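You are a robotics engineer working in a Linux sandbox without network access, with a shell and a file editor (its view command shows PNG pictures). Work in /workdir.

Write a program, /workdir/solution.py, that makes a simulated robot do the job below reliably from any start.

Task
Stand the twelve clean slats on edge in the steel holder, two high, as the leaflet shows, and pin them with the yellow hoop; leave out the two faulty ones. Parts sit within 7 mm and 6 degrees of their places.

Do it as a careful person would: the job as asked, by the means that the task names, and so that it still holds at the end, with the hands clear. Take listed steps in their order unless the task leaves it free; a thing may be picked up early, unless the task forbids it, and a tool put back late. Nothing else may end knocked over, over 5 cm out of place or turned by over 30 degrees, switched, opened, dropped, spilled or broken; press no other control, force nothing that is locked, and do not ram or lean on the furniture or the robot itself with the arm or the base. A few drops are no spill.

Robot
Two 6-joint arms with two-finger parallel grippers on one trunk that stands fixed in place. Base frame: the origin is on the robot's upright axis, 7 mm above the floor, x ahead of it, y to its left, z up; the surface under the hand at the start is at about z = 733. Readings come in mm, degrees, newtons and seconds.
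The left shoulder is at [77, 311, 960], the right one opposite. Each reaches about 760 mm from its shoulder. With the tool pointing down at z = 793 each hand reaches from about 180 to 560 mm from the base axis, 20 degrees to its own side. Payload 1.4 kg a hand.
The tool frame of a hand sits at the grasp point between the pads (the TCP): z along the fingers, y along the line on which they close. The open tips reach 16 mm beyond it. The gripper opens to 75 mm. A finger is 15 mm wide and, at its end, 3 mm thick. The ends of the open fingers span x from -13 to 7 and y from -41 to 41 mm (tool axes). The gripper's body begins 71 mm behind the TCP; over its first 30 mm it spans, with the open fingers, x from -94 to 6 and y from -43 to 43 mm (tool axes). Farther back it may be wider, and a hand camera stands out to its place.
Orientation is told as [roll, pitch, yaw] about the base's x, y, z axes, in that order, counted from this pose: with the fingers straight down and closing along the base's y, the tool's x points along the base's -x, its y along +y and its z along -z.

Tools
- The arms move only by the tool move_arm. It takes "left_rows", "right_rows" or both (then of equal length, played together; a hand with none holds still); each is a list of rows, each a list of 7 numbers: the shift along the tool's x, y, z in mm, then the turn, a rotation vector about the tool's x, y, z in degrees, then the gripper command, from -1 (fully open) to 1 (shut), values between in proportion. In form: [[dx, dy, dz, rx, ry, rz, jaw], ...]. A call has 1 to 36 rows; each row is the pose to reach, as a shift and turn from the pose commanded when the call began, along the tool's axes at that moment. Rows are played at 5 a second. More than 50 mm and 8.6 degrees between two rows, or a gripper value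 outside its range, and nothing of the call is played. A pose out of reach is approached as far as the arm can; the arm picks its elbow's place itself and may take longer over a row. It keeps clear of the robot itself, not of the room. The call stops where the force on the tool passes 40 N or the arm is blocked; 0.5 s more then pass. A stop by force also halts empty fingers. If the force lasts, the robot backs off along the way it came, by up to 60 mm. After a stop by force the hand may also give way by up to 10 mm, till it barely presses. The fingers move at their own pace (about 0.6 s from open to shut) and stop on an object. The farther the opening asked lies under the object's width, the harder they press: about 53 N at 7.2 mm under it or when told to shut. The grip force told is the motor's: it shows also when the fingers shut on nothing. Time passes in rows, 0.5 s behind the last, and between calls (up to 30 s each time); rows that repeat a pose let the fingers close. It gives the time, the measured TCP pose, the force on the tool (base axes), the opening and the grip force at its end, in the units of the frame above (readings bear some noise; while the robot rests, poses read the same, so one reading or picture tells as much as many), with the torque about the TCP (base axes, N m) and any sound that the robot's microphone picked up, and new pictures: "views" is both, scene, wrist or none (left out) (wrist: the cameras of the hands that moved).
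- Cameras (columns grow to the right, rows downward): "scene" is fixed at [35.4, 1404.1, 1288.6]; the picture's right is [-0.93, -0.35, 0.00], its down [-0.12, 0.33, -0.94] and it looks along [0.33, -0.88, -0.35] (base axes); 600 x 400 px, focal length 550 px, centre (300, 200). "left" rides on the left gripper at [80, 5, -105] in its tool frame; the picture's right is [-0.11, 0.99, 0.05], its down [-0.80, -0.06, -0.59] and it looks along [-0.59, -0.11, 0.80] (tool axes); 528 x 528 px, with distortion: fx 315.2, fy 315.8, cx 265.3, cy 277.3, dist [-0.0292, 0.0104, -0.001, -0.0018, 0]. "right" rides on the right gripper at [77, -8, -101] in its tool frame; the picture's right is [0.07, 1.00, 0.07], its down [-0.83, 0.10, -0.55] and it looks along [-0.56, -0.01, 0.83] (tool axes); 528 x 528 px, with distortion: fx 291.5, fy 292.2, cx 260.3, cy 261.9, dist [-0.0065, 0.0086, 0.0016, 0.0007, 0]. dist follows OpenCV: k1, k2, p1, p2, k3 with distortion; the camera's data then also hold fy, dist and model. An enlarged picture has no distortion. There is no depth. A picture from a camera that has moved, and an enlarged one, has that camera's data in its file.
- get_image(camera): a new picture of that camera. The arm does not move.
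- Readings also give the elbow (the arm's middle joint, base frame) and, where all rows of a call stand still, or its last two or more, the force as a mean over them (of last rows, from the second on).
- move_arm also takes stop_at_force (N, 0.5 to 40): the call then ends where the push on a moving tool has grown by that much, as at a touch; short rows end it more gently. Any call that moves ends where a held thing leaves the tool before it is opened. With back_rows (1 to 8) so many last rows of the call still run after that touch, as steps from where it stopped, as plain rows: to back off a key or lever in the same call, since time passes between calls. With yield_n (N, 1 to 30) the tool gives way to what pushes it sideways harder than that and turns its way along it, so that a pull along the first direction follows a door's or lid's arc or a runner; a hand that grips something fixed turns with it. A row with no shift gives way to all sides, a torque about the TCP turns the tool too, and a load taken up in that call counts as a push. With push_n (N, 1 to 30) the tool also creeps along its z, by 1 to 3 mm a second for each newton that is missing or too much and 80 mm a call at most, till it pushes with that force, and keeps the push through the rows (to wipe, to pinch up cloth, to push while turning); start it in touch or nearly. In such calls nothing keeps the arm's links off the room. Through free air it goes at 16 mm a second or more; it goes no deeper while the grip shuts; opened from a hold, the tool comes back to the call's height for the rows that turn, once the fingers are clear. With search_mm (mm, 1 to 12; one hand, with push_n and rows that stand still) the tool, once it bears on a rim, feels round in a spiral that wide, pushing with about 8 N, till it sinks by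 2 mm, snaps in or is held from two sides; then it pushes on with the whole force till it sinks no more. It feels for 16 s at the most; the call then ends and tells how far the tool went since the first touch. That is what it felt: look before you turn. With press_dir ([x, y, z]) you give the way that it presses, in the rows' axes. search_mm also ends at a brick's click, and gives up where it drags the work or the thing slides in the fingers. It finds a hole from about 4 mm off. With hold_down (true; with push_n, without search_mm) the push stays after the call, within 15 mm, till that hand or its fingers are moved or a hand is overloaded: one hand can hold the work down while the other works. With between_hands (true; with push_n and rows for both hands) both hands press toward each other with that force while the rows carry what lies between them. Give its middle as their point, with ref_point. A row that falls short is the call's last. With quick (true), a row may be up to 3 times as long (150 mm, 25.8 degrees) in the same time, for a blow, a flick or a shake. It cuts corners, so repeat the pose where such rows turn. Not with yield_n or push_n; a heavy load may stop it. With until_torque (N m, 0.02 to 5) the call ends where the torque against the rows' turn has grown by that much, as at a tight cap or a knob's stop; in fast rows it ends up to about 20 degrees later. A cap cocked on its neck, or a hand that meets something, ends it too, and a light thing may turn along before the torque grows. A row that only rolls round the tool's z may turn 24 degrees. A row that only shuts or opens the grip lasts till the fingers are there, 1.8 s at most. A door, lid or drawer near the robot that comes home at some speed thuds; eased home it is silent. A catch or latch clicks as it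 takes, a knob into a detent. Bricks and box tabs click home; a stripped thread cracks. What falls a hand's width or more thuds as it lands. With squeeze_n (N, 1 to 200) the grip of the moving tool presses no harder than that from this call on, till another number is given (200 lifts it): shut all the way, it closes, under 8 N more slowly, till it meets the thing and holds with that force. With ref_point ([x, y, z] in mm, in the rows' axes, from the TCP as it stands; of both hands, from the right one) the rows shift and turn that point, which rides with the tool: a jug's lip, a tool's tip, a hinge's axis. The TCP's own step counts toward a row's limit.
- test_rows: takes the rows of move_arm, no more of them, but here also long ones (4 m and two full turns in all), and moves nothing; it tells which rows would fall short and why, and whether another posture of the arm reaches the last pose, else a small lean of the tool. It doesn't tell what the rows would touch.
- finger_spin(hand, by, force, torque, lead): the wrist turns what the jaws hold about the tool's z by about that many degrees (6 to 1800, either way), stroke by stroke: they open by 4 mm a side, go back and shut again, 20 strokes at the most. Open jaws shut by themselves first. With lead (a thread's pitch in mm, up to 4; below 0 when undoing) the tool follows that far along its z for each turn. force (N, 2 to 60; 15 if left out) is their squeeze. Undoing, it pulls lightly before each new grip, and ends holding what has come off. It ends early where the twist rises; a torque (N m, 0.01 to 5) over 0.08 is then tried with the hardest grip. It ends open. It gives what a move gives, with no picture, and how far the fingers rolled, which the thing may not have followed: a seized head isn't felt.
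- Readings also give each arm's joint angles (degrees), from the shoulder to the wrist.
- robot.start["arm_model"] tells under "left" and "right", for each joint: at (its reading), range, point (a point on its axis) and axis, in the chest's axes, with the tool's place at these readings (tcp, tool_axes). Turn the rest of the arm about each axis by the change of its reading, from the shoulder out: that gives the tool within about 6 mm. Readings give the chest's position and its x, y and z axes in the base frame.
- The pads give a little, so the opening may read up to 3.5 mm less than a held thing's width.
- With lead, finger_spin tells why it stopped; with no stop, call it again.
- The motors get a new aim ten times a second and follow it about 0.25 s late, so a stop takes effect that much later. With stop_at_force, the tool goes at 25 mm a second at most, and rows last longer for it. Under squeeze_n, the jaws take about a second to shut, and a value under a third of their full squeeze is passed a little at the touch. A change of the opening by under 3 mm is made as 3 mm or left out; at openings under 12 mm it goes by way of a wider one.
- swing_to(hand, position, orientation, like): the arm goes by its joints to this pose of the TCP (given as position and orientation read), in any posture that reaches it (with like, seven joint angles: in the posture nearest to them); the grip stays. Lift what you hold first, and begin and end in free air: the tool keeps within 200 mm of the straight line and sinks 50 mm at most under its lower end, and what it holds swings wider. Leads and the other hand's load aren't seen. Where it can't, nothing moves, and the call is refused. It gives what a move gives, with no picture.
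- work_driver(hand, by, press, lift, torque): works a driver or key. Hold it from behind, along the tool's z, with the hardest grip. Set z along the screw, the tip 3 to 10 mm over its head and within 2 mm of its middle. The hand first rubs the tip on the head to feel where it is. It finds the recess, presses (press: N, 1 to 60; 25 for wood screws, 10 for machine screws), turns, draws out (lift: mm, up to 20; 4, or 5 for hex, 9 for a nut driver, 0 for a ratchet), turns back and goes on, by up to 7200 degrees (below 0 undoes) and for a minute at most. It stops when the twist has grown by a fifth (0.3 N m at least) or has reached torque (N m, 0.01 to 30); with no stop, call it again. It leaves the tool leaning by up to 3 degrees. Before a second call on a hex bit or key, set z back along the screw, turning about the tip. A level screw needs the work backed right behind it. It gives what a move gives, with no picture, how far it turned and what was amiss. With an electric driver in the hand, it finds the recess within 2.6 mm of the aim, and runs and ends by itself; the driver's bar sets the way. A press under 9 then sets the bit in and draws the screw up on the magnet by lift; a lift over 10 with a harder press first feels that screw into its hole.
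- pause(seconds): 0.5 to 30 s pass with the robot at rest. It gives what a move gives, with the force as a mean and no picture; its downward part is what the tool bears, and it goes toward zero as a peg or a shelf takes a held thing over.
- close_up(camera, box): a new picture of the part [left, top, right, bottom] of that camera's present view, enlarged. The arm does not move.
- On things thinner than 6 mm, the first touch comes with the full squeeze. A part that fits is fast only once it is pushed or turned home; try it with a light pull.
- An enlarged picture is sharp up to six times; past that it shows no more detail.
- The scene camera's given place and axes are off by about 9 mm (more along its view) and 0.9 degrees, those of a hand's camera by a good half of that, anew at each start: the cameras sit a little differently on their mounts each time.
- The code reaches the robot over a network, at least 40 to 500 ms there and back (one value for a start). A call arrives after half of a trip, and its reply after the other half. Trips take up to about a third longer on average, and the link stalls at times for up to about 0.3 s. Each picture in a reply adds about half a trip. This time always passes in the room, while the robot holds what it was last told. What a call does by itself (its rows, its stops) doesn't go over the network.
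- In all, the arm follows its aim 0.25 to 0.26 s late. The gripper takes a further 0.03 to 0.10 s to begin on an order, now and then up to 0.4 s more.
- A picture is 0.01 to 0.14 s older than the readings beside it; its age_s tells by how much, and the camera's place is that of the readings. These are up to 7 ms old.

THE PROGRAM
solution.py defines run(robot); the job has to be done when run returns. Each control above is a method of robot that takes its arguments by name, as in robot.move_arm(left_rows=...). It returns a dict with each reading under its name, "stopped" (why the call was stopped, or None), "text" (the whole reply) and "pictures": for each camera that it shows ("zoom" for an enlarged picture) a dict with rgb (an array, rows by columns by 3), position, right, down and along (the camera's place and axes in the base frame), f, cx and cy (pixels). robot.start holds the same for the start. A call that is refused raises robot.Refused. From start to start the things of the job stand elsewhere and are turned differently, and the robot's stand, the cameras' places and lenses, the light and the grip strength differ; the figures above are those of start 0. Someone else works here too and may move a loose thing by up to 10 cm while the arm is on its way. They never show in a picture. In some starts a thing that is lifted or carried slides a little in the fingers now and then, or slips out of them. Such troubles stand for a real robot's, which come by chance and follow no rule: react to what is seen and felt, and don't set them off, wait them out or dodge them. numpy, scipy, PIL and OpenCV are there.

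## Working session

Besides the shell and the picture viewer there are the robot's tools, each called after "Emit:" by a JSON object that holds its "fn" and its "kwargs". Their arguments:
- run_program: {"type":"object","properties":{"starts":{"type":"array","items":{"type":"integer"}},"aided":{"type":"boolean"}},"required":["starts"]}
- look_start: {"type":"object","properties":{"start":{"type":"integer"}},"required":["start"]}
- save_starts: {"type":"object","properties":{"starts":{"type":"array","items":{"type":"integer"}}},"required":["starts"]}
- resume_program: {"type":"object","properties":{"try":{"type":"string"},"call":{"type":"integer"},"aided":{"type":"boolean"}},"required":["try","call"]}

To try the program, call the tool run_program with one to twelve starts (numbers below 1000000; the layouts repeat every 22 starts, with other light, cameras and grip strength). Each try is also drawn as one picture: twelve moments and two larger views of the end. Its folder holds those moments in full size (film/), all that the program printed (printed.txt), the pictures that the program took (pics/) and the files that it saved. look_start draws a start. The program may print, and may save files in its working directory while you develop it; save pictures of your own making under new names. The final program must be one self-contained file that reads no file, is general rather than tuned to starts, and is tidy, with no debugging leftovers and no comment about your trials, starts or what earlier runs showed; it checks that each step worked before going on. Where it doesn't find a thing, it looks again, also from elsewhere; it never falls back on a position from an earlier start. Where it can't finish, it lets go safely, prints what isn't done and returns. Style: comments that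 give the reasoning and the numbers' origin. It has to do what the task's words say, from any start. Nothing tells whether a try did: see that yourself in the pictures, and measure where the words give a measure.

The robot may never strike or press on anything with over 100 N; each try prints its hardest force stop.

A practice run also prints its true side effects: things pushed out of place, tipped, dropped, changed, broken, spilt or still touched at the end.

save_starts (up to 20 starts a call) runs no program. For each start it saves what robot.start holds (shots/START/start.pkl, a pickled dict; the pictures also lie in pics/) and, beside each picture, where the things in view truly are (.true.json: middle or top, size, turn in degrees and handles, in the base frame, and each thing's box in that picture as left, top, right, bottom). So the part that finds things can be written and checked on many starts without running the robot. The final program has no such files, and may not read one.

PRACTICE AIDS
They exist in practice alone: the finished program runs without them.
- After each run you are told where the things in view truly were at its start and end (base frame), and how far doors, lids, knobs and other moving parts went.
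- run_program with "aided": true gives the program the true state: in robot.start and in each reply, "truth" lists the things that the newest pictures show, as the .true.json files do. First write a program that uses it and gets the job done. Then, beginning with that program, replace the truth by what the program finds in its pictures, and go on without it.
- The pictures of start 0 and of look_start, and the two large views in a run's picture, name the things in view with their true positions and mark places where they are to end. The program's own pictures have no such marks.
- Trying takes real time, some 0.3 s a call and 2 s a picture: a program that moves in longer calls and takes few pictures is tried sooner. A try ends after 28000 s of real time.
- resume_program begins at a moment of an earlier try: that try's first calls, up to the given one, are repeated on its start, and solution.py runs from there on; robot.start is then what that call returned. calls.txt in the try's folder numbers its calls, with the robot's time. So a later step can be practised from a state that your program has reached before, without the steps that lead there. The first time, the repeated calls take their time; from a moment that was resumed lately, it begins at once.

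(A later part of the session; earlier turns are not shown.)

```bash
cd /workdir; ls; ls src dev; wc -l src/*; cat build.sh; cat src/a_base.py src/b_arm.py
```

```text
__pycache__
build.sh
dev
lay.png
lay.py
m.png
pics
runs
shots
solution.py
src
start0
dev:
a1.py
a2.py
a3.py
a4.py
a5.py
a6.py
a7.py
a8.py
a9.py
b1.py
b2.py
c1.py
c2.py
c3.py
c4.py
c5.py
c6.py
cal0.py
design.py
e1.py
e2.py
e3.py
e4.py
e5.py
ed.py
f1.py
fake.py
fh.py
fk.sh
hook.py
kin.py
lay.py
log.py
mont.py
mounts.pkl
off.py
r1.py
r2.py
r3.py
r4.py
sol.py
t_fric.py
t_hoop.py
vis0.py

src:
a_base.py
b_arm.py
c_vision.py
d_survey.py
e_paths.py
f_look.py
g_slats.py
h_rake.py
i_hoop.py
j_job.py
    89 src/a_base.py
   276 src/b_arm.py
   393 src/c_vision.py
   240 src/d_survey.py
   186 src/e_paths.py
   132 src/f_look.py
   259 src/g_slats.py
   157 src/h_rake.py
   159 src/i_hoop.py
   175 src/j_job.py
  2066 total
#!/bin/bash
# usage: build.sh [extra dev files]
cd /workdir; cat src/[a-y]_*.py "$@" > solution.py; cat src/[a-y]_*.py > dev/sol.py; python3 -m py_compile solution.py
"""Stand twelve slats on edge in the steel holder, two high, and pin them with the hoop."""
from contextlib import suppress
from copy import copy

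import cv2
import numpy as np
from numpy.linalg import inv, norm
from scipy import ndimage
from scipy.spatial.transform import Rotation

DEG = np.pi / 180
X, Y, Z = 0, 1, 2
CHANCE = np.random.default_rng(0)


# ---------------------------------------------------------------------------
# Poses are 4 x 4 matrices in mm; most helpers also take stacks of them.
# ---------------------------------------------------------------------------

def shift(x=0.0, y=0.0, z=0.0):
    xyz = np.stack(np.broadcast_arrays(x, y, z), -1)
    pose = np.zeros(xyz.shape[:-1] + (4, 4)) + np.eye(4)
    pose[..., :3, 3] = xyz
    return pose


def turn(axis, angle):
    pose = np.zeros(np.shape(angle) + (4, 4)) + np.eye(4)
    i, j = (axis + 1) % 3, (axis + 2) % 3
    pose[..., i, i] = pose[..., j, j] = np.cos(angle)
    pose[..., j, i] = np.sin(angle)
    pose[..., i, j] = -np.sin(angle)
    return pose


def to_pose(step):
    """The pose of a step [dx, dy, dz, rotation vector]."""
    step = np.asarray(step, float)
    pose = shift(*step.T[:3])
    pose[..., :3, :3] = Rotation.from_rotvec(step[..., 3:]).as_matrix()
    return pose


def to_step(pose):
    return np.concatenate([pose[..., :3, 3], Rotation.from_matrix(pose[..., :3, :3]).as_rotvec()], -1)


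def apply(pose, points):
    """Points given in the frame `pose`, told in the frame that `pose` is given in."""
    points = np.asarray(points, float)
    if points.ndim == 1:
        return pose[..., :3, :3] @ points + pose[..., :3, 3]
    return points @ np.swapaxes(pose[..., :3, :3], -1, -2) + pose[..., None, :3, 3]


def unit(vectors):
    return vectors / (norm(vectors, axis=-1, keepdims=True) + 1e-12)


def grid(*axes):
    """All combinations of the given values, one flat array for each axis."""
    return [a.ravel() for a in np.meshgrid(*[np.asarray(a, float) for a in axes], indexing="ij")]


def spread(mm, degrees):
    """Six sizes for the parts of a step, from one or three of each kind."""
    return np.r_[np.ones(3) * mm, np.ones(3) * np.multiply(degrees, DEG)]


DOWN = np.diag([-1.0, 1.0, -1.0, 1.0])      # the tool at roll = pitch = yaw = 0


def tool_pose(position, orientation):
    roll, pitch, yaw = np.multiply(orientation, DEG)
    return shift(*position) @ turn(Z, yaw) @ turn(Y, pitch) @ turn(X, roll) @ DOWN


class Trouble(Exception):
    """A step didn't work; the text says what was seen or felt."""


class NoWay(Trouble):
    """No move was found, and none was made."""


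class Crowded(Trouble):
    """The robot cut a move short to keep its arms apart."""


# ---------------------------------------------------------------------------
# The arms
# ---------------------------------------------------------------------------

# robot.start["arm_model"], turned back to "upper arm upright, the rest straight ahead":
# the step to each joint from the one before, and its axis.
LINKS = [((0, 0, 0), Z), ((20, 0, 41), Y), ((0, 0, 264), Y), ((245, 0, 60), Y), ((74, 0, 0), Z), ((0, 0, 0), X)]
WRIST_TO_TOOL = shift(166.3, 0, -44) @ turn(Y, 90 * DEG)
LIMITS = np.array([[-148, -88, -88, -88, -88, -118], [148, 118, 85, 88, 88, 118]]) * DEG
STRAIGHT = -np.arctan2(245, 60)             # the elbow's angle with the arm stretched

# How this type of arm yields, from comparing readings with camera poses. Gravity's torque is
# reckoned from rough link masses (link, kg, centre); only its shape matters.
MASSES = [(1, 1.3, (0, 0, 130)), (2, 1.0, (125, 0, 55)), (3, 0.45, (60, 0, 35)), (4, 0.4, (0, 0, 0)),
          (5, 0.7, (85, 0, 0))]
FLEX = np.array([0, 0.04, 0.04, 0.26, 0.44, 0]) * DEG               # bending for each N m
WEIGHT_PLAY = np.array([0, 0, 0, 0.16, 0.13, 0]) * DEG              # gear play that weight takes up
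DRAG_PLAY = np.array([0.16, 0.04, 0.02, 0.02, 0.05, 0.05]) * DEG    # gear play that motion takes up
FRICTION = np.array([0.22, 0.52, 0.48, 0.38, 0.33, 0.33]) * DEG     # a motor trails its aim by this
MOST_BIAS = np.array([1.5, 1.5, 1.5, 3, 3, 3]) * DEG                # and rests off it by no more than this
STIFFNESS = np.array([80, 80, 80, 12, 12, 12]) * 1e3                # of the motors, N mm / rad


def chain(base, q):
    """The frames of the six links and of the tool."""
    frames, pose = [], base
    for i, (step, axis) in enumerate(LINKS):
        pose = pose @ shift(*step) @ turn(axis, q[..., i])
        frames.append(pose)
    return frames + [pose @ WRIST_TO_TOOL]


def unchain(base, tool):
    """The joint angles (elbow up) of a tool pose, and whether the links span that far."""
    wrist = inv(base) @ tool @ inv(WRIST_TO_TOOL)
    x, y, z = np.moveaxis(wrist[..., :3, 3], -1, 0)
    q1 = np.arctan2(y, x)
    local = turn(Z, -q1) @ wrist
    dip = np.arctan2(-local[..., 2, 0], local[..., 0, 0])
    q5 = np.arcsin(np.clip(local[..., 1, 0], -1, 1))
    q6 = np.arctan2(-local[..., 1, 2], local[..., 1, 1])
    shoulder, upper, fore, hand = (LINKS[i][0] for i in (1, 2, 3, 4))
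    out = np.hypot(x, y) - shoulder[X] - hand[X] * np.cos(dip)
    up = z - shoulder[Z] + hand[X] * np.sin(dip)
    a, b = norm(upper), norm(fore)
    cosine = (out ** 2 + up ** 2 - a * a - b * b) / (2 * a * b)
    bend = np.arccos(np.clip(cosine, -1, 1))
    q2 = np.arctan2(out, up) - np.arctan2(b * np.sin(bend), a + b * np.cos(bend))
    q3 = bend + STRAIGHT
    # Under 20 degrees of bend the elbow's angle swings wildly for a small shift of the tool.
    return np.stack([q1, q2, q3, dip - q2 - q3, q5, q6], -1), bend > 20 * DEG


def joint_steps(frames, point):
    """For each joint, how `point` shifts and the hand turns for a radian of it."""
    axes = np.array([frame[:3, axis] for frame, (_, axis) in zip(frames, LINKS)])
    origins = np.array([frame[:3, 3] for frame in frames[:6]])
    return np.c_[np.cross(axes, point - origins), axes]


class Arm:
    """One arm. `motors` are the angles as read, `q` the links' true angles."""

    def __init__(self, name, start):
        self.name = name
        self.side = 1 if name == "left" else -1
        self.told_base = shift(60, 300 * self.side, 919)
        self.errors = np.zeros((3, 6))      # of the joints' zeros, the arm's foot, the camera's mount
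        self.lag = np.zeros(6)              # where the links stand in DRAG_PLAY
        self.heading = np.zeros(6)          # -1 to 1: the way each joint went last
        self.bias = np.zeros(6)             # the middle of each motor's dead band
        self.whim = 0.0                     # how much chance goes into its choices: some, after a mishap
        self.jaw = -1.0
        self.held = None                    # the thing in the fingers,
        self.in_hand = None                 # and its pose in the tool's frame
        self.read(start)
        self.command, self.anchored = self.told_tool, False
        self.told_mount = inv(self.told_tool) @ camera_pose(start["pictures"][name])

    def read(self, reply):
        self.told_tool = tool_pose(reply[self.name + "_position"], reply[self.name + "_orientation"])
        self.motors = unchain(self.told_base, self.told_tool)[0]
        self.opening = reply[self.name + "_opening"]

    @property
    def base(self):
        return self.told_base @ to_pose(self.errors[1])

    @property
    def mount(self):
        return self.told_mount @ to_pose(self.errors[2])

    @property
    def q(self):
        q = self.motors + self.errors[0]
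        return q + self.sag(q) + self.lag

    @property
    def tool(self):
        return self.tool_at(self.q)

    def tool_at(self, q):
        return chain(self.base, q)[-1]

    def sag(self, q):
        frames = chain(self.told_base, q)
        torque = np.zeros(q.shape)
        for link, mass, centre in MASSES:
            for j in range(1, link + 1):
                lever = apply(frames[link], centre) - frames[j][..., :3, 3]
                moment = np.cross(lever, [0, 0, -9.81e-3 * mass])
                torque[..., j] += (moment * frames[j][..., :3, LINKS[j][1]]).sum(-1)
        return FLEX * torque + WEIGHT_PLAY * np.tanh(torque / 0.1)

    def solve(self, tool):
        """The angles for true tool poses, and the degrees left to the nearest joint limit."""
        q, spans = unchain(self.base, tool)
        motors = q - self.errors[0]
        room = np.minimum(motors - LIMITS[0], LIMITS[1] - motors).min(-1) / DEG
        return q, np.where(spans, room, -90.0)

    def aims(self, path, force):
        """The motors' aims that take the links along `path` and make the tips push with `force`.

        Each aim leads by the joint's friction and play in the way that the joint is going, and by its load.
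        """
        lead = np.zeros(path.shape)
        for i, step in enumerate(np.diff(path, axis=0, prepend=[self.q])):
            self.heading = np.clip(self.heading + step / (0.12 * DEG), -1, 1)
            self.lag = np.clip(self.lag - 2 * step, -DRAG_PLAY, DRAG_PLAY)
            lead[i] = self.bias + FRICTION * self.heading - self.lag
            frames = chain(self.base, path[i])
            if self.held:
                lever = joint_steps(frames, apply(frames[-1], self.in_hand[:3, 3]))[:, Z]
                lead[i] += lever * self.held.weight * self.held.scale ** 3 / STIFFNESS
            if force is not None:
                lead[i] += joint_steps(frames, apply(frames[-1], (0, 0, 10)))[:, :3] @ force / STIFFNESS
        low, high = LIMITS[0] + 0.5 * DEG, LIMITS[1] - 0.5 * DEG
        low[2] = STRAIGHT + 10 * DEG
        return np.clip(path - self.errors[0] - self.sag(path) + lead, low, high)


def pace(paths, mm, degrees):
    """Cut joint paths that run together into equal rows of at most `mm` and `degrees`."""
    fine = np.linspace(0, 1, 121)
    effort = np.full(len(fine) - 1, 1e-6)

    def at(path, where):
        return np.stack([np.interp(where, np.linspace(0, 1, len(path)), joint) for joint in path.T], -1)

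    for arm, path in paths.items():
        tools = arm.tool_at(at(path, fine))
        steps = to_step(inv(tools[:-1]) @ tools[1:])
        effort = np.maximum(effort, norm(steps[:, :3], axis=1) / mm)
        effort = np.maximum(effort, norm(steps[:, 3:], axis=1) / (degrees * DEG))
    effort = np.r_[0, np.cumsum(effort)]
    marks = np.linspace(0, effort[-1], int(np.ceil(effort[-1])) + 1)
    if len(marks) > 3:                      # ease in and out with half rows
        marks = np.r_[0, (marks[1:] + marks[:-1]) / 2, marks[-1]]
    return {arm: at(path, np.interp(marks[1:], effort, fine)) for arm, path in paths.items()}


class Rig:
    """The robot, with moves told as true joint angles or tool poses."""

    def __init__(self, robot):
        self.robot = robot
        self.reply = robot.start
        self.mishaps = Trouble, robot.Refused
        self.arms = self.left, self.right = Arm("left", robot.start), Arm("right", robot.start)

    def other(self, arm):
        return self.right if arm is self.left else self.left

    def call(self, tool, **arguments):
        self.reply = getattr(self.robot, tool)(**arguments)
        for arm in self.arms:
            arm.read(self.reply)
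        return self.reply

    def anchor(self, arm):
        """Rows count from the commanded pose, which isn't told; swing_to sets it outright."""
        position, orientation, angles = (list(self.reply[f"{arm.name}_{what}"])
                                         for what in ("position", "orientation", "joint angles"))
        arm.command = tool_pose(position, orientation)
        arm.anchored = False                # if refused, the reading is the best guess, a few mm off
        with suppress(self.robot.Refused):
            self.call("swing_to", hand=arm.name, position=position, orientation=orientation, like=angles)
            arm.anchored = True

    def follow(self, paths, mm=36.0, force=None, touching=False):
        """Play joint paths from where the arms stand, `mm` to a row (the limits are 50 mm and
        8.6 degrees; the rest is left for the aims' lead)."""
        for arm in paths:
            if not arm.anchored:
                self.anchor(arm)
        paths = pace({arm: np.vstack([arm.q, path]) for arm, path in paths.items()}, mm, min(5.5, mm / 2))
        before = {arm: arm.motors for arm in paths}
        aims = {arm: arm.aims(path, force) for arm, path in paths.items()}
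        self.play({arm: chain(arm.told_base, aim)[-1] for arm, aim in aims.items()})
        if force is None and not touching:
            for arm, aim in aims.items():
                # A joint that has moved freely rests at the edge of its dead band.
                moved = (arm.motors - before[arm]) * arm.heading > 0.25 * DEG
                middle = aim[-1] - arm.motors - FRICTION * arm.heading
                arm.bias = np.clip(arm.bias + np.where(moved, 0.6, 0.35) * (middle - arm.bias), -MOST_BIAS, MOST_BIAS)

    def play(self, commands):
        """Send commanded tool poses as rows, halving any that are too long."""
        commands = {arm: np.concatenate([[arm.command], poses]) for arm, poses in commands.items()}
        while True:
            steps = {arm: to_step(inv(poses[:-1]) @ poses[1:]) for arm, poses in commands.items()}
            long = np.nonzero(np.any([(norm(s[:, :3], axis=1) > 49) | (norm(s[:, 3:], axis=1) > 8.4 * DEG)
                                      for s in steps.values()], 0))[0]
            if not len(long):
                break
            commands = {arm: np.insert(poses, long + 1, poses[long] @ to_pose(steps[arm][long] / 2), 0)
                        for arm, poses in commands.items()}
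        for first in range(1, max(map(len, commands.values())), 36):
            rows = {}
            for arm, poses in commands.items():
                part = poses[first:first + 36]
                rows[arm.name + "_rows"] = [[*step.tolist(), float(arm.jaw)]
                                            for step in to_step(inv(arm.command) @ part) / spread(1, 1)]
                arm.command = part[-1]
            reply = self.call("move_arm", **rows)
            if reply["stopped"] or "approached as far as" in reply["text"]:
                for arm in self.arms if reply["stopped"] else commands:
                    arm.anchored = False
                if "meet the other arm" in reply["text"] and not reply["stopped"]:
                    raise Crowded("the arms came too near each other")
                raise Trouble(f"a move ended early: {reply['stopped'] or 'out of reach'}")

    def line(self, arm, *tools, mm=20.0, **how):
        """Take the tool straight to a pose, or through several."""
        poses = np.concatenate([start @ to_pose(np.linspace(0, 1, 9)[1:, None] * to_step(inv(start) @ end))
                                for start, end in zip((arm.tool, *tools), tools)])
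        path, room = arm.solve(poses)
        if -90 < room[-1] < -2 or norm(arm.tool_at(path[-1])[:3, 3] - poses[-1, :3, 3]) > 3:
            raise Trouble(f"the {arm.name} hand can't reach {poses[-1, :3, 3].round()}")
        self.follow({arm: path}, mm, **how)

    def settle(self, arm, tool, within=1.5, axes=np.eye(4), tries=6, point=(0, 0, 0)):
        """Correct till a `point` of the tool is `within` mm (one value or three, along `axes`) of its place."""
        for _ in range(tries):
            miss = axes[:3, :3].T @ (apply(arm.tool, point) - apply(tool, point))
            if (abs(miss) < within).all() and norm(to_step(inv(tool) @ arm.tool)[3:]) < 0.8 * DEG:
                return
            self.line(arm, tool)

    def set_jaw(self, arm, opening):
        arm.jaw = np.clip(1 - opening / 37.5, -1, 1)

    def grip(self, arm, opening):
        """Move only the fingers. Three rows cover the half second that they may take to begin."""
        self.set_jaw(arm, opening)
        if arm.anchored:
            with suppress(Trouble):         # an arm that bears on something may be denied its own pose
                return self.play({arm: np.array([arm.command] * 3)})
        self.anchor(arm)
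        self.play({arm: np.array([arm.command] * 3)})

    def look(self, arm, around=None):
        """A picture from the hand's camera, enlarged to the points `around` if there are any."""
        if around is None:
            return View(arm, self.robot.get_image(camera=arm.name)["pictures"][arm.name])
        lens = self.robot.start["pictures"][arm.name]
        local = apply(inv(arm.tool @ arm.mount), around)
        pixels = lens["f"] * local[:, :2] / local[:, 2:] + [lens["cx"], lens["cy"]]
        size = min(lens["rgb"].shape[:2])
        half = np.clip(np.ptp(pixels, axis=0).max() / 2 + 12, size / 10, size / 2)
        middle = np.clip((pixels.min(0) + pixels.max(0)) / 2, half, size - half)
        box = [int(v) for v in (*(middle - half), *(middle + half))]
        return View(arm, self.robot.close_up(camera=arm.name, box=box)["pictures"]["zoom"])
```

```bash
cd /workdir; cat src/c_vision.py
```

```text
# ---------------------------------------------------------------------------
# Shapes, measured in pictures from several sides. The job's things are told at their nominal
# size; all share one scale, which the survey finds.
# ---------------------------------------------------------------------------

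LENGTH, WIDTH, THICK = 300.0, 45.0, 19.0    # a slat, along its own x, y, z

# The holder's frame: on the bench midway between its two holes, x to the stop, y to the posts.
LEG_X, HOLE_RADIUS, BEARER_Z, POST_Y, STOP_X = 85.0, 6.5, 30.0, 122.7, 153.0
HOLDER_BOXES = [((-118, -22, 0), (158, 149, 7)),                                        # plate
                ((-99, -22, 0), (-71, 149, 30)), ((71, -22, 0), (99, 149, 30)),         # bearers
                ((-97, 123, 0), (-73, 141, 135)), ((73, 123, 0), (97, 141, 135)),       # posts
                ((153, 12, 0), (159, 141, 122))]                                        # stop

# The hoop's frame: in the middle of its black sleeve, x along the bar, z up.
ROD_RADIUS, SLEEVE_RADIUS, SLEEVE_X, LEG_LENGTH, PARKED_Z = 5.0, 9.0, 39.0, 155.0, 160.0
HOOP_BOXES = [((-90, -9, -9), (90, 9, 9)), ((-90, -5, -155), (-80, 5, 0)), ((80, -5, -155), (90, 5, 0))]
BLOCK_BOX = ((-114, -15, -160), (114, 15, -116))        # what the hoop is parked in

# A finger in the tool's frame: at each z, its least x and its thickness. Its other edge is at x = 7.
TIP_Z = 16.0
FINGER = np.array([(16, -6, 3), (3, -11, 5.5), (-10, -22, 8.5), (-30, -41, 16), (-48, -66, 23), (-58, -94, 24),
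                   (-70, -94, 24)])

# Mixes of red, green and blue that fall off from a thing to what lies beside it.
WOOD = np.array([1.0, 0.0, -0.85])          # wood against the bench, steel or the wall
LIT_WOOD = np.array([1.0, 0.0, -0.3])       # a slat's top against its shaded side
YELLOW = np.array([-0.7, 1.7, -1.0])        # the hoop against wood or anything grey
DARK = np.array([-0.5, -0.5, -0.5])         # a hole against the steel round it


def corners(low, high):
    return np.stack(grid(*zip(low, high)), -1)


def placed(pose, boxes, scale=1.0):
    """Boxes given by two corners in the frame `pose`, as (pose of the middle, half sizes)."""
    return [(pose @ shift(*np.add(high, low) * scale / 2), np.subtract(high, low) * scale / 2) for low, high in boxes]


def hidden(eye, points, boxes):
    """Whether a box lies between the eye and each point."""
    result = np.zeros(points.shape[:-1], bool)
    for pose, half in boxes:
        start = apply(inv(pose), eye)
        ray = apply(inv(pose), points) - start + 1e-9
        a, b = (-half - start) / ray, (half - start) / ray
        enter, leave = np.minimum(a, b).max(-1), np.maximum(a, b).min(-1)
        result |= (enter < leave) & (leave > 0) & (enter < 1)
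    return result


class Thing:
    """Something rigid. Its outline(eye) gives points on the edges to be seen from `eye`, in its
    own frame, each with the edge's direction, the way outward and the colour mix that falls there."""
    shape = []

    def __init__(self, pose, scale):
        self.pose, self.scale = pose, scale

    @property
    def middle(self):
        return self.pose[:3, 3]

    def boxes(self):
        return placed(self.pose, self.shape, self.scale)


def slat_edges():
    """Points about 14 mm apart on a slat's twelve edges, with the normals of the two faces."""
    half, rows = np.array([LENGTH, WIDTH, THICK]) / 2, []
    for axis, count, part in ((X, 20, 0.94), (Y, 5, 0.7), (Z, 3, 0.5)):
        along, first, second = np.roll(np.eye(3), -axis, 0)
        for t, a, b in zip(*grid(np.linspace(-part, part, count), (-1, 1), (-1, 1))):
            rows.append(((t * along + a * first + b * second) * half, along, a * first, b * second))
    return np.swapaxes(rows, 0, 1)


class Slat(Thing):
    shape = [((-LENGTH / 2, -WIDTH / 2, -THICK / 2), (LENGTH / 2, WIDTH / 2, THICK / 2))]
    edges = slat_edges()
    balls = np.array([(x, y, 0, 11) for x, y in zip(*grid(np.linspace(-142, 142, 17), (-14, 14)))])
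    weight = 1.3        # N, of pine
    lying = True        # then only the top's edges count: the lower ones are lost in shadow
    flaw = 0.0

    @staticmethod
    def coloured(rgb):
        return rgb[..., 0] > 1.25 * rgb[..., 2] + 8

    @staticmethod
    def turns(scale):
        """The ways it can lie in a frame at its middle, with x along its longest extent and z its shortest."""
        return turn(X, np.arange(0, 180, 10) * DEG)

    @property
    def on_edge(self):
        return abs(self.pose[Z, Y]) > abs(self.pose[Z, Z])

    def outline(self, eye):
        points, along, first, second = self.edges
        points = points * self.scale
        sight = apply(inv(self.pose), eye) - points
        seen_1, seen_2 = (first * sight).sum(1) > 0, (second * sight).sum(1) > 0
        top_1, top_2 = seen_1 & (first @ self.pose[2, :3] > 0.8), seen_2 & (second @ self.pose[2, :3] > 0.8)
        rim = seen_1 != seen_2
        outward = np.where(rim[:, None], first + second, np.where(top_1[:, None], second, first))
        colour = np.where(rim[:, None], WOOD, LIT_WOOD)
        keep = top_1 | top_2 | (rim & (not self.lying))
        return points[keep], along[keep], outward[keep], colour[keep]


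class Holder(Thing):
    """Found by its two holes: the grey edges have little contrast, and slats come to hide them."""
    shape = HOLDER_BOXES

    def outline(self, eye):
        x, angle = grid((-LEG_X, LEG_X), np.arange(16) * np.pi / 8)
        outward = np.c_[np.cos(angle), np.sin(angle), 0 * x]
        points = np.c_[x, 0 * x, BEARER_Z + 0 * x] + HOLE_RADIUS * outward
        return points * self.scale, np.cross(outward, [0, 0, 1]), outward, np.tile(DARK, (len(x), 1))


class Hoop(Thing):
    shape = HOOP_BOXES
    weight = 3.0        # N, of steel
    # The middle line of the straight yellow parts, and its direction; then the legs' round ends.
    spine = np.array([((x, 0, z), (0, 0, 1)) for x in (-LEG_X, LEG_X) for z in np.arange(-146, -24, 6)]
                     + [((s * x, 0, 0), (1, 0, 0)) for s in (-1, 1) for x in np.arange(44, 66, 4)]
                     + [((x, 0, ROD_RADIUS - LEG_LENGTH), unit(np.array([1, 0, slope])))
                        for x in (-LEG_X, LEG_X) for slope in (-1, 0, 1)], float)
    # The round sleeve rolls between the pads by up to 6 degrees, which swings the legs.
    balls = np.c_[spine[::2, 0], 9 - spine[::2, 0, Z] / 15]

    @staticmethod
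    def coloured(rgb):
        return rgb @ YELLOW > 12 + 0.2 * rgb[..., 1]

    @staticmethod
    def turns(scale):
        return turn(Z, np.arange(0, 360, 6) * DEG) @ turn(X, 90 * DEG) @ shift(z=75 * scale)

    def outline(self, eye):
        middle, along = np.tile(self.spine[:, 0], (2, 1)), np.r_[self.spine[:, 1], -self.spine[:, 1]]
        outward = unit(np.cross(along, apply(inv(self.pose), eye) - middle * self.scale))
        keep = (middle[:, Z] > ROD_RADIUS - LEG_LENGTH) | (outward[:, Z] < 0)
        points = (middle + ROD_RADIUS * outward) * self.scale
        return points[keep], along[keep], outward[keep], np.tile(YELLOW, (keep.sum(), 1))


# ---------------------------------------------------------------------------
# Measuring in pictures
# ---------------------------------------------------------------------------

def camera_pose(picture):
    pose = shift(*picture["position"])
    pose[:3, :3] = Rotation.from_matrix(np.c_[picture["right"], picture["down"], picture["along"]]).as_matrix()
    return pose


class View:
    """A hand camera's picture without distortion, and where it was truly taken from."""

    def __init__(self, arm, picture, told_mount=None):
        self.arm, self.opening = arm, arm.opening
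        self.angles = arm.q - arm.errors[0]
        self.told_mount = inv(arm.told_tool) @ camera_pose(picture) if told_mount is None else told_mount
        self.nudge = np.zeros(6)            # what the arm's model leaves unexplained in this view
        self.f, self.centre = picture["f"], np.array([picture["cx"], picture["cy"]]) - 0.5
        self.rgb = np.ascontiguousarray(picture["rgb"], np.uint8)
        self.size = self.rgb.shape[1::-1]
        if picture.get("dist") is not None:
            ideal = np.array([[self.f, 0, self.centre[0]], [0, self.f, self.centre[1]], [0, 0, 1]])
            lens = ideal.copy()
            lens[1, 1] = picture["fy"]
            maps = cv2.initUndistortRectifyMap(lens, np.array(picture["dist"], float), None, ideal, self.size,
                                               cv2.CV_32FC1)
            self.rgb = cv2.remap(self.rgb, *maps, cv2.INTER_CUBIC, borderMode=cv2.BORDER_REPLICATE)
        self.rgb = self.rgb.astype(np.float32)
        self.locate()
        self.mask_hand()

    def locate(self):
        self.frames = chain(self.arm.base, self.angles + self.arm.errors[0])
        self.pose = self.frames[-1] @ self.told_mount @ to_pose(self.arm.errors[2]) @ to_pose(self.nudge)
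        self.eye = self.pose[:3, 3]

    def mask_hand(self, margin=2.0):
        """Mark what the camera's own hand hides, with `margin` mm to spare."""
        parts = [corners((-94, -46, -100), (9, 46, -58 + margin))]
        for side in (-1, 1):
            rings = [corners((x - margin, side * (self.opening / 2 - margin), z),
                             (7 + margin, side * (self.opening / 2 + thick + margin), z + margin))
                     for z, x, thick in FINGER]
            parts += [np.r_[a, b] for a, b in zip(rings, rings[1:])]
        self.clear = np.zeros(self.rgb.shape[:2], np.uint8)
        self.clear[4:-4, 4:-4] = 1
        for part in parts:
            pixels = np.clip(self.project(apply(self.frames[-1], part))[0], -2e4, 2e4)
            cv2.fillConvexPoly(self.clear, cv2.convexHull(pixels.astype(np.int32)), 0)

    def project(self, points):
        """Pixels, and the pixels that a mm spans there."""
        local = (points - self.eye) @ self.pose[:3, :3]
        zoom = self.f / np.maximum(local[..., 2], 0.01)
        return local[..., :2] * zoom[..., None] + self.centre, zoom

    def sees(self, pixels):
        index = np.clip(pixels, 0, np.subtract(self.size, 1)).round().astype(int)
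        return self.clear[index[..., 1], index[..., 0]] > 0

    def sample(self, pixels, image=None):
        image = self.rgb if image is None else image
        flat = np.clip(pixels, -9, 9999).astype(np.float32).reshape(len(pixels), -1, 2)
        values = cv2.remap(image, flat, None, cv2.INTER_LINEAR, borderMode=cv2.BORDER_REPLICATE)
        return values.reshape(pixels.shape[:-1] + image.shape[2:])


class Edges:
    """The edge points of a thing that a view should show, and where it does show them."""

    def __init__(self, view, thing, screens=()):
        self.view, self.thing = view, thing
        local, along, outward, colour = thing.outline(view.eye)
        points = apply(thing.pose, local)
        pixels, zoom = view.project(points)
        tangent = view.project(apply(thing.pose, local + along))[0] - pixels
        normal = unit(tangent[:, ::-1] * [1, -1])
        normal *= np.sign(((view.project(apply(thing.pose, local + outward))[0] - pixels) * normal).sum(1))[:, None]
        keep = view.sees(pixels) & (norm(tangent, axis=1) > 0.2 * zoom) & ~hidden(view.eye, points, screens)
        self.local, self.along, self.outward, self.colour = local[keep], along[keep], outward[keep], colour[keep]
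        self.pixels, self.zoom, self.normal = pixels[keep], zoom[keep], normal[keep]
        self.found = np.zeros(keep.sum(), bool)

    def find(self, reach):
        """Move each point to the steepest fall of its colour within `reach` mm across the edge."""
        if not len(self.pixels):
            return self
        reach = np.clip(reach * self.zoom, 2, 40)[:, None]
        steps = np.arange(-int(reach.max()) - 3, int(reach.max()) + 3.1, 0.5)
        across = self.pixels[:, None] + self.normal[:, None] * steps[:, None]
        sideways = (self.normal[:, ::-1] * [1, -1])[:, None]
        width = 1 if isinstance(self.thing, Holder) else 2          # a hole's edge curves away
        profile = np.mean([self.view.sample(across + k * sideways) for k in range(-width, width + 1)], 0)
        fall = -2 * ndimage.gaussian_filter1d(np.einsum("nsc,nc->ns", profile, self.colour), 1.6, axis=1, order=1)
        peaks = (fall >= np.roll(fall, 1, 1)) & (fall > np.roll(fall, -1, 1)) & (abs(steps) <= reach)
        best = np.clip(np.argmax(fall * peaks * (1 - 0.4 * (steps / reach) ** 2), 1), 1, len(steps) - 2)
        index = np.arange(len(best))
        a, b, c = (fall[index, best + k] for k in (-1, 0, 1))
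        # Grain alone makes falls of up to about 2 levels a pixel.
        self.found = peaks[index, best] & (b > 3.5)
        offset = np.where(self.found, steps[best] + 0.25 * (a - c) / np.minimum(a - 2 * b + c, -1e-6), 0)
        self.pixels = self.pixels + self.normal * offset[:, None]
        self.found &= self.view.sees(self.pixels + 2 * self.normal)
        return self

    def misfit(self):
        """The model's points, their pixels beyond the found edges, and those pixels' gradient."""
        points = apply(self.thing.pose, self.local)
        pixels, zoom = self.view.project(points)
        depthwise = -((pixels - self.view.centre) * self.normal).sum(1) / self.view.f
        gradient = (np.c_[self.normal, depthwise] * zoom[:, None]) @ self.view.pose[:3, :3].T
        return points, ((pixels - self.pixels) * self.normal).sum(1), gradient

    def agree(self, mm=1.5):
        return self.found & (abs(self.misfit()[1]) < np.maximum(mm * self.zoom, 1))


def step_gradient(pose, points, gradient):
    """How misfits change with a step of the frame `pose`, if the points ride with it."""
    return np.c_[gradient @ pose[:3, :3], np.cross(points - pose[:3, 3], gradient) @ pose[:3, :3]]


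def fit(thing, views, freedom, reaches=(8, 5, 3, 2), screens=()):
    """Move a thing onto its edges, by about `freedom` at most. Gives the edges last found."""
    start = thing.pose
    for reach in reaches:
        found = [Edges(view, thing, screens).find(reach) for view in views]
        for softness in (0.5, 0.3, 0.2):
            weights = np.diag(1 / freedom ** 2)
            pull = weights @ to_step(inv(start) @ thing.pose)
            for edges in found:
                points, misfit, gradient = edges.misfit()
                rows = step_gradient(thing.pose, points, gradient)
                # An edge is good to half a pixel, the camera's place to about a mm; strays fade out.
                weight = edges.found / (0.25 + edges.zoom ** 2) / (1 + (misfit / (softness * reach * edges.zoom)) ** 2)
                weights = weights + rows.T @ (rows * weight[:, None])
                pull = pull + rows.T @ (weight * misfit)
            thing.pose = thing.pose @ to_pose(-np.linalg.solve(weights, pull))
    return found


def agreement(found, least=10):
    """The share of the expected edge points that were seen in place."""
    agree = np.concatenate([edges.agree() for edges in found])
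    return agree.sum() / max(len(agree), least)


def contrast(edges, poses, mm):
    """How well the picture would show the edges, `mm` to either side, at each of many poses."""
    view = edges.view
    if not len(edges.local):
        return np.zeros(len(poses))
    pixels = view.project(apply(poses, edges.local))[0]
    aside = edges.normal * np.maximum(mm * edges.zoom, 2)[:, None]
    fall = np.einsum("pnc,nc->pn", view.sample(pixels - aside) - view.sample(pixels + aside), edges.colour)
    return np.where(view.sees(pixels - aside) & view.sees(pixels + aside), np.tanh(fall / 40), 0.3).sum(1)


class Plan:
    """Views redrawn as seen from straight above on the level z; what's at that level lines up."""

    def __init__(self, views, z, cell, low=(100, -900), high=(950, 950), screens=()):
        self.cell, self.low = cell, np.array(low, float)
        x, y = np.meshgrid(*[np.arange(a, b, cell) for a, b in zip(low, high)])
        points = np.stack([x, y, z + 0 * x], -1)
        self.layers = []
        for view in views:
            pixels = view.project(points)[0]
            seen = view.sees(pixels) & (unit(view.eye - points)[..., Z] > 0.42)     # not at a graze
            seen[seen] = ~hidden(view.eye, points[seen], screens)
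            self.layers.append((view.sample(pixels), seen))


def slat_candidates(views, top, width, length, screens=()):
    """Poses on the level `top` at which the views show a light strip of that size, best first."""
    plan = Plan(views, top, 3.0, screens=screens)
    total, count, wooden = 0.0, 0.0, 0.0
    for rgb, seen in plan.layers:
        light = cv2.GaussianBlur(rgb @ np.float32([1, 0, -0.55]), (0, 0), 0.8)
        slope = np.stack(np.gradient(light)[::-1], -1)
        seen = ndimage.binary_erosion(seen, iterations=2).astype(np.float32)
        total = total + slope / np.hypot(norm(slope, axis=-1), 8)[..., None] * seen[..., None]
        wooden = wooden + seen * (rgb[..., 0] > 1.12 * rgb[..., 2])
        count = count + seen
    maps = np.dstack([total, wooden, count]) / np.maximum(count, 1)[..., None]
    left, upper, wide, high = cv2.boundingRect(np.uint8(maps[..., 2] > 0.5))
    long, short = round(length / plan.cell / 2), round(width / plan.cell / 2)
    size = int(np.hypot(wide, high)) + 2 * long
    hits = []
    for angle in np.arange(-90, 90, 1.5) * DEG:
        axes = turn(Z, angle)[:2, :2]
        warp = np.c_[axes, [left + wide / 2, upper + high / 2] - axes @ [size / 2, size / 2]]
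        turned = cv2.warpAffine(maps, warp, (size, size), flags=cv2.INTER_LINEAR | cv2.WARP_INVERSE_MAP)
        slope_x, slope_y, wood, seen = cv2.split(turned)
        cover = cv2.blur(seen, (2 * long + 1, 1))
        sides = cv2.blur(float(axes[0, 1]) * slope_x + float(axes[1, 1]) * slope_y, (2 * long + 1, 1))
        sides /= np.maximum(cover, 0.6)
        ends = cv2.blur(float(axes[0, 0]) * slope_x + float(axes[1, 0]) * slope_y, (5, 2 * short - 1))
        # Light must rise at one long side and fall at the other; the ends then tell the middle.
        score = np.minimum(np.roll(sides, short, 0), -np.roll(sides, -short, 0))
        if score.max() < 0.45:
            continue
        area = (2 * long + 1, 2 * short - 1)
        score *= (score > 0.45) & (cv2.blur(wood, area) > 0.4 * cv2.blur(seen, area))
        score += 0.15 * (np.roll(ends, long, 1) - np.roll(ends, -long, 1))
        for row, column in zip(*np.nonzero((score > 0.45) & (score == cv2.dilate(score, np.ones((9, 41)))))):
            hits.append((score[row, column], *(plan.low + plan.cell * (warp @ [column, row, 1])), angle))
    return [shift(x, y, top) @ turn(Z, angle) for _, x, y, angle in sorted(hits, reverse=True)]


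def distance(points, boxes):
    """From each point to the nearest box; below 0 inside one."""
    nearest = np.full(points.shape[:-1], 1e3)
    for pose, half in boxes:
        beyond = abs((points - pose[:3, 3]) @ pose[:3, :3]) - half
        outside = np.maximum(beyond, 0)
        inside = np.minimum(np.maximum(np.maximum(beyond[..., 0], beyond[..., 1]), beyond[..., 2]), 0)
        nearest = np.minimum(nearest, np.sqrt(np.einsum("...i,...i", outside, outside)) + inside)
    return nearest


def overlap(slat, others):
    """The share of a slat's middle line that lies in or within 12 mm of other slats."""
    line = apply(slat.pose, np.linspace(-0.5, 0.5, 21)[:, None] * [LENGTH * slat.scale, 0, 0])
    return np.mean(distance(line, [box for other in others for box in other.boxes()]) < 12)


def flaw(slat, views, screens=()):
    """The share of a slat's top that is far darker or greyer than its best wood: knots or stain."""
    x, y = np.meshgrid(np.arange(-142, 143, 2.0), np.arange(-16, 17, 2.0))
    up = THICK / 2 * np.sign(slat.pose[2, 2])
    points = apply(slat.pose, np.stack([x, y, up + 0 * x], -1) * slat.scale)
    layers = []
    for view in views:
        pixels = view.project(points)[0]
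        seen = view.sees(pixels) & ~hidden(view.eye, points, screens)
        if seen.mean() > 0.4 and unit(view.eye - slat.middle)[Z] > 0.42:
            light = cv2.GaussianBlur(view.sample(pixels) @ [1, 0, -0.6], (0, 0), 1.2)
            layers.append(np.ma.array(light / np.percentile(light[seen], 85), mask=~seen))
    return float((np.ma.median(np.ma.array(layers), 0) < 0.72).mean()) if layers else 0.0
```

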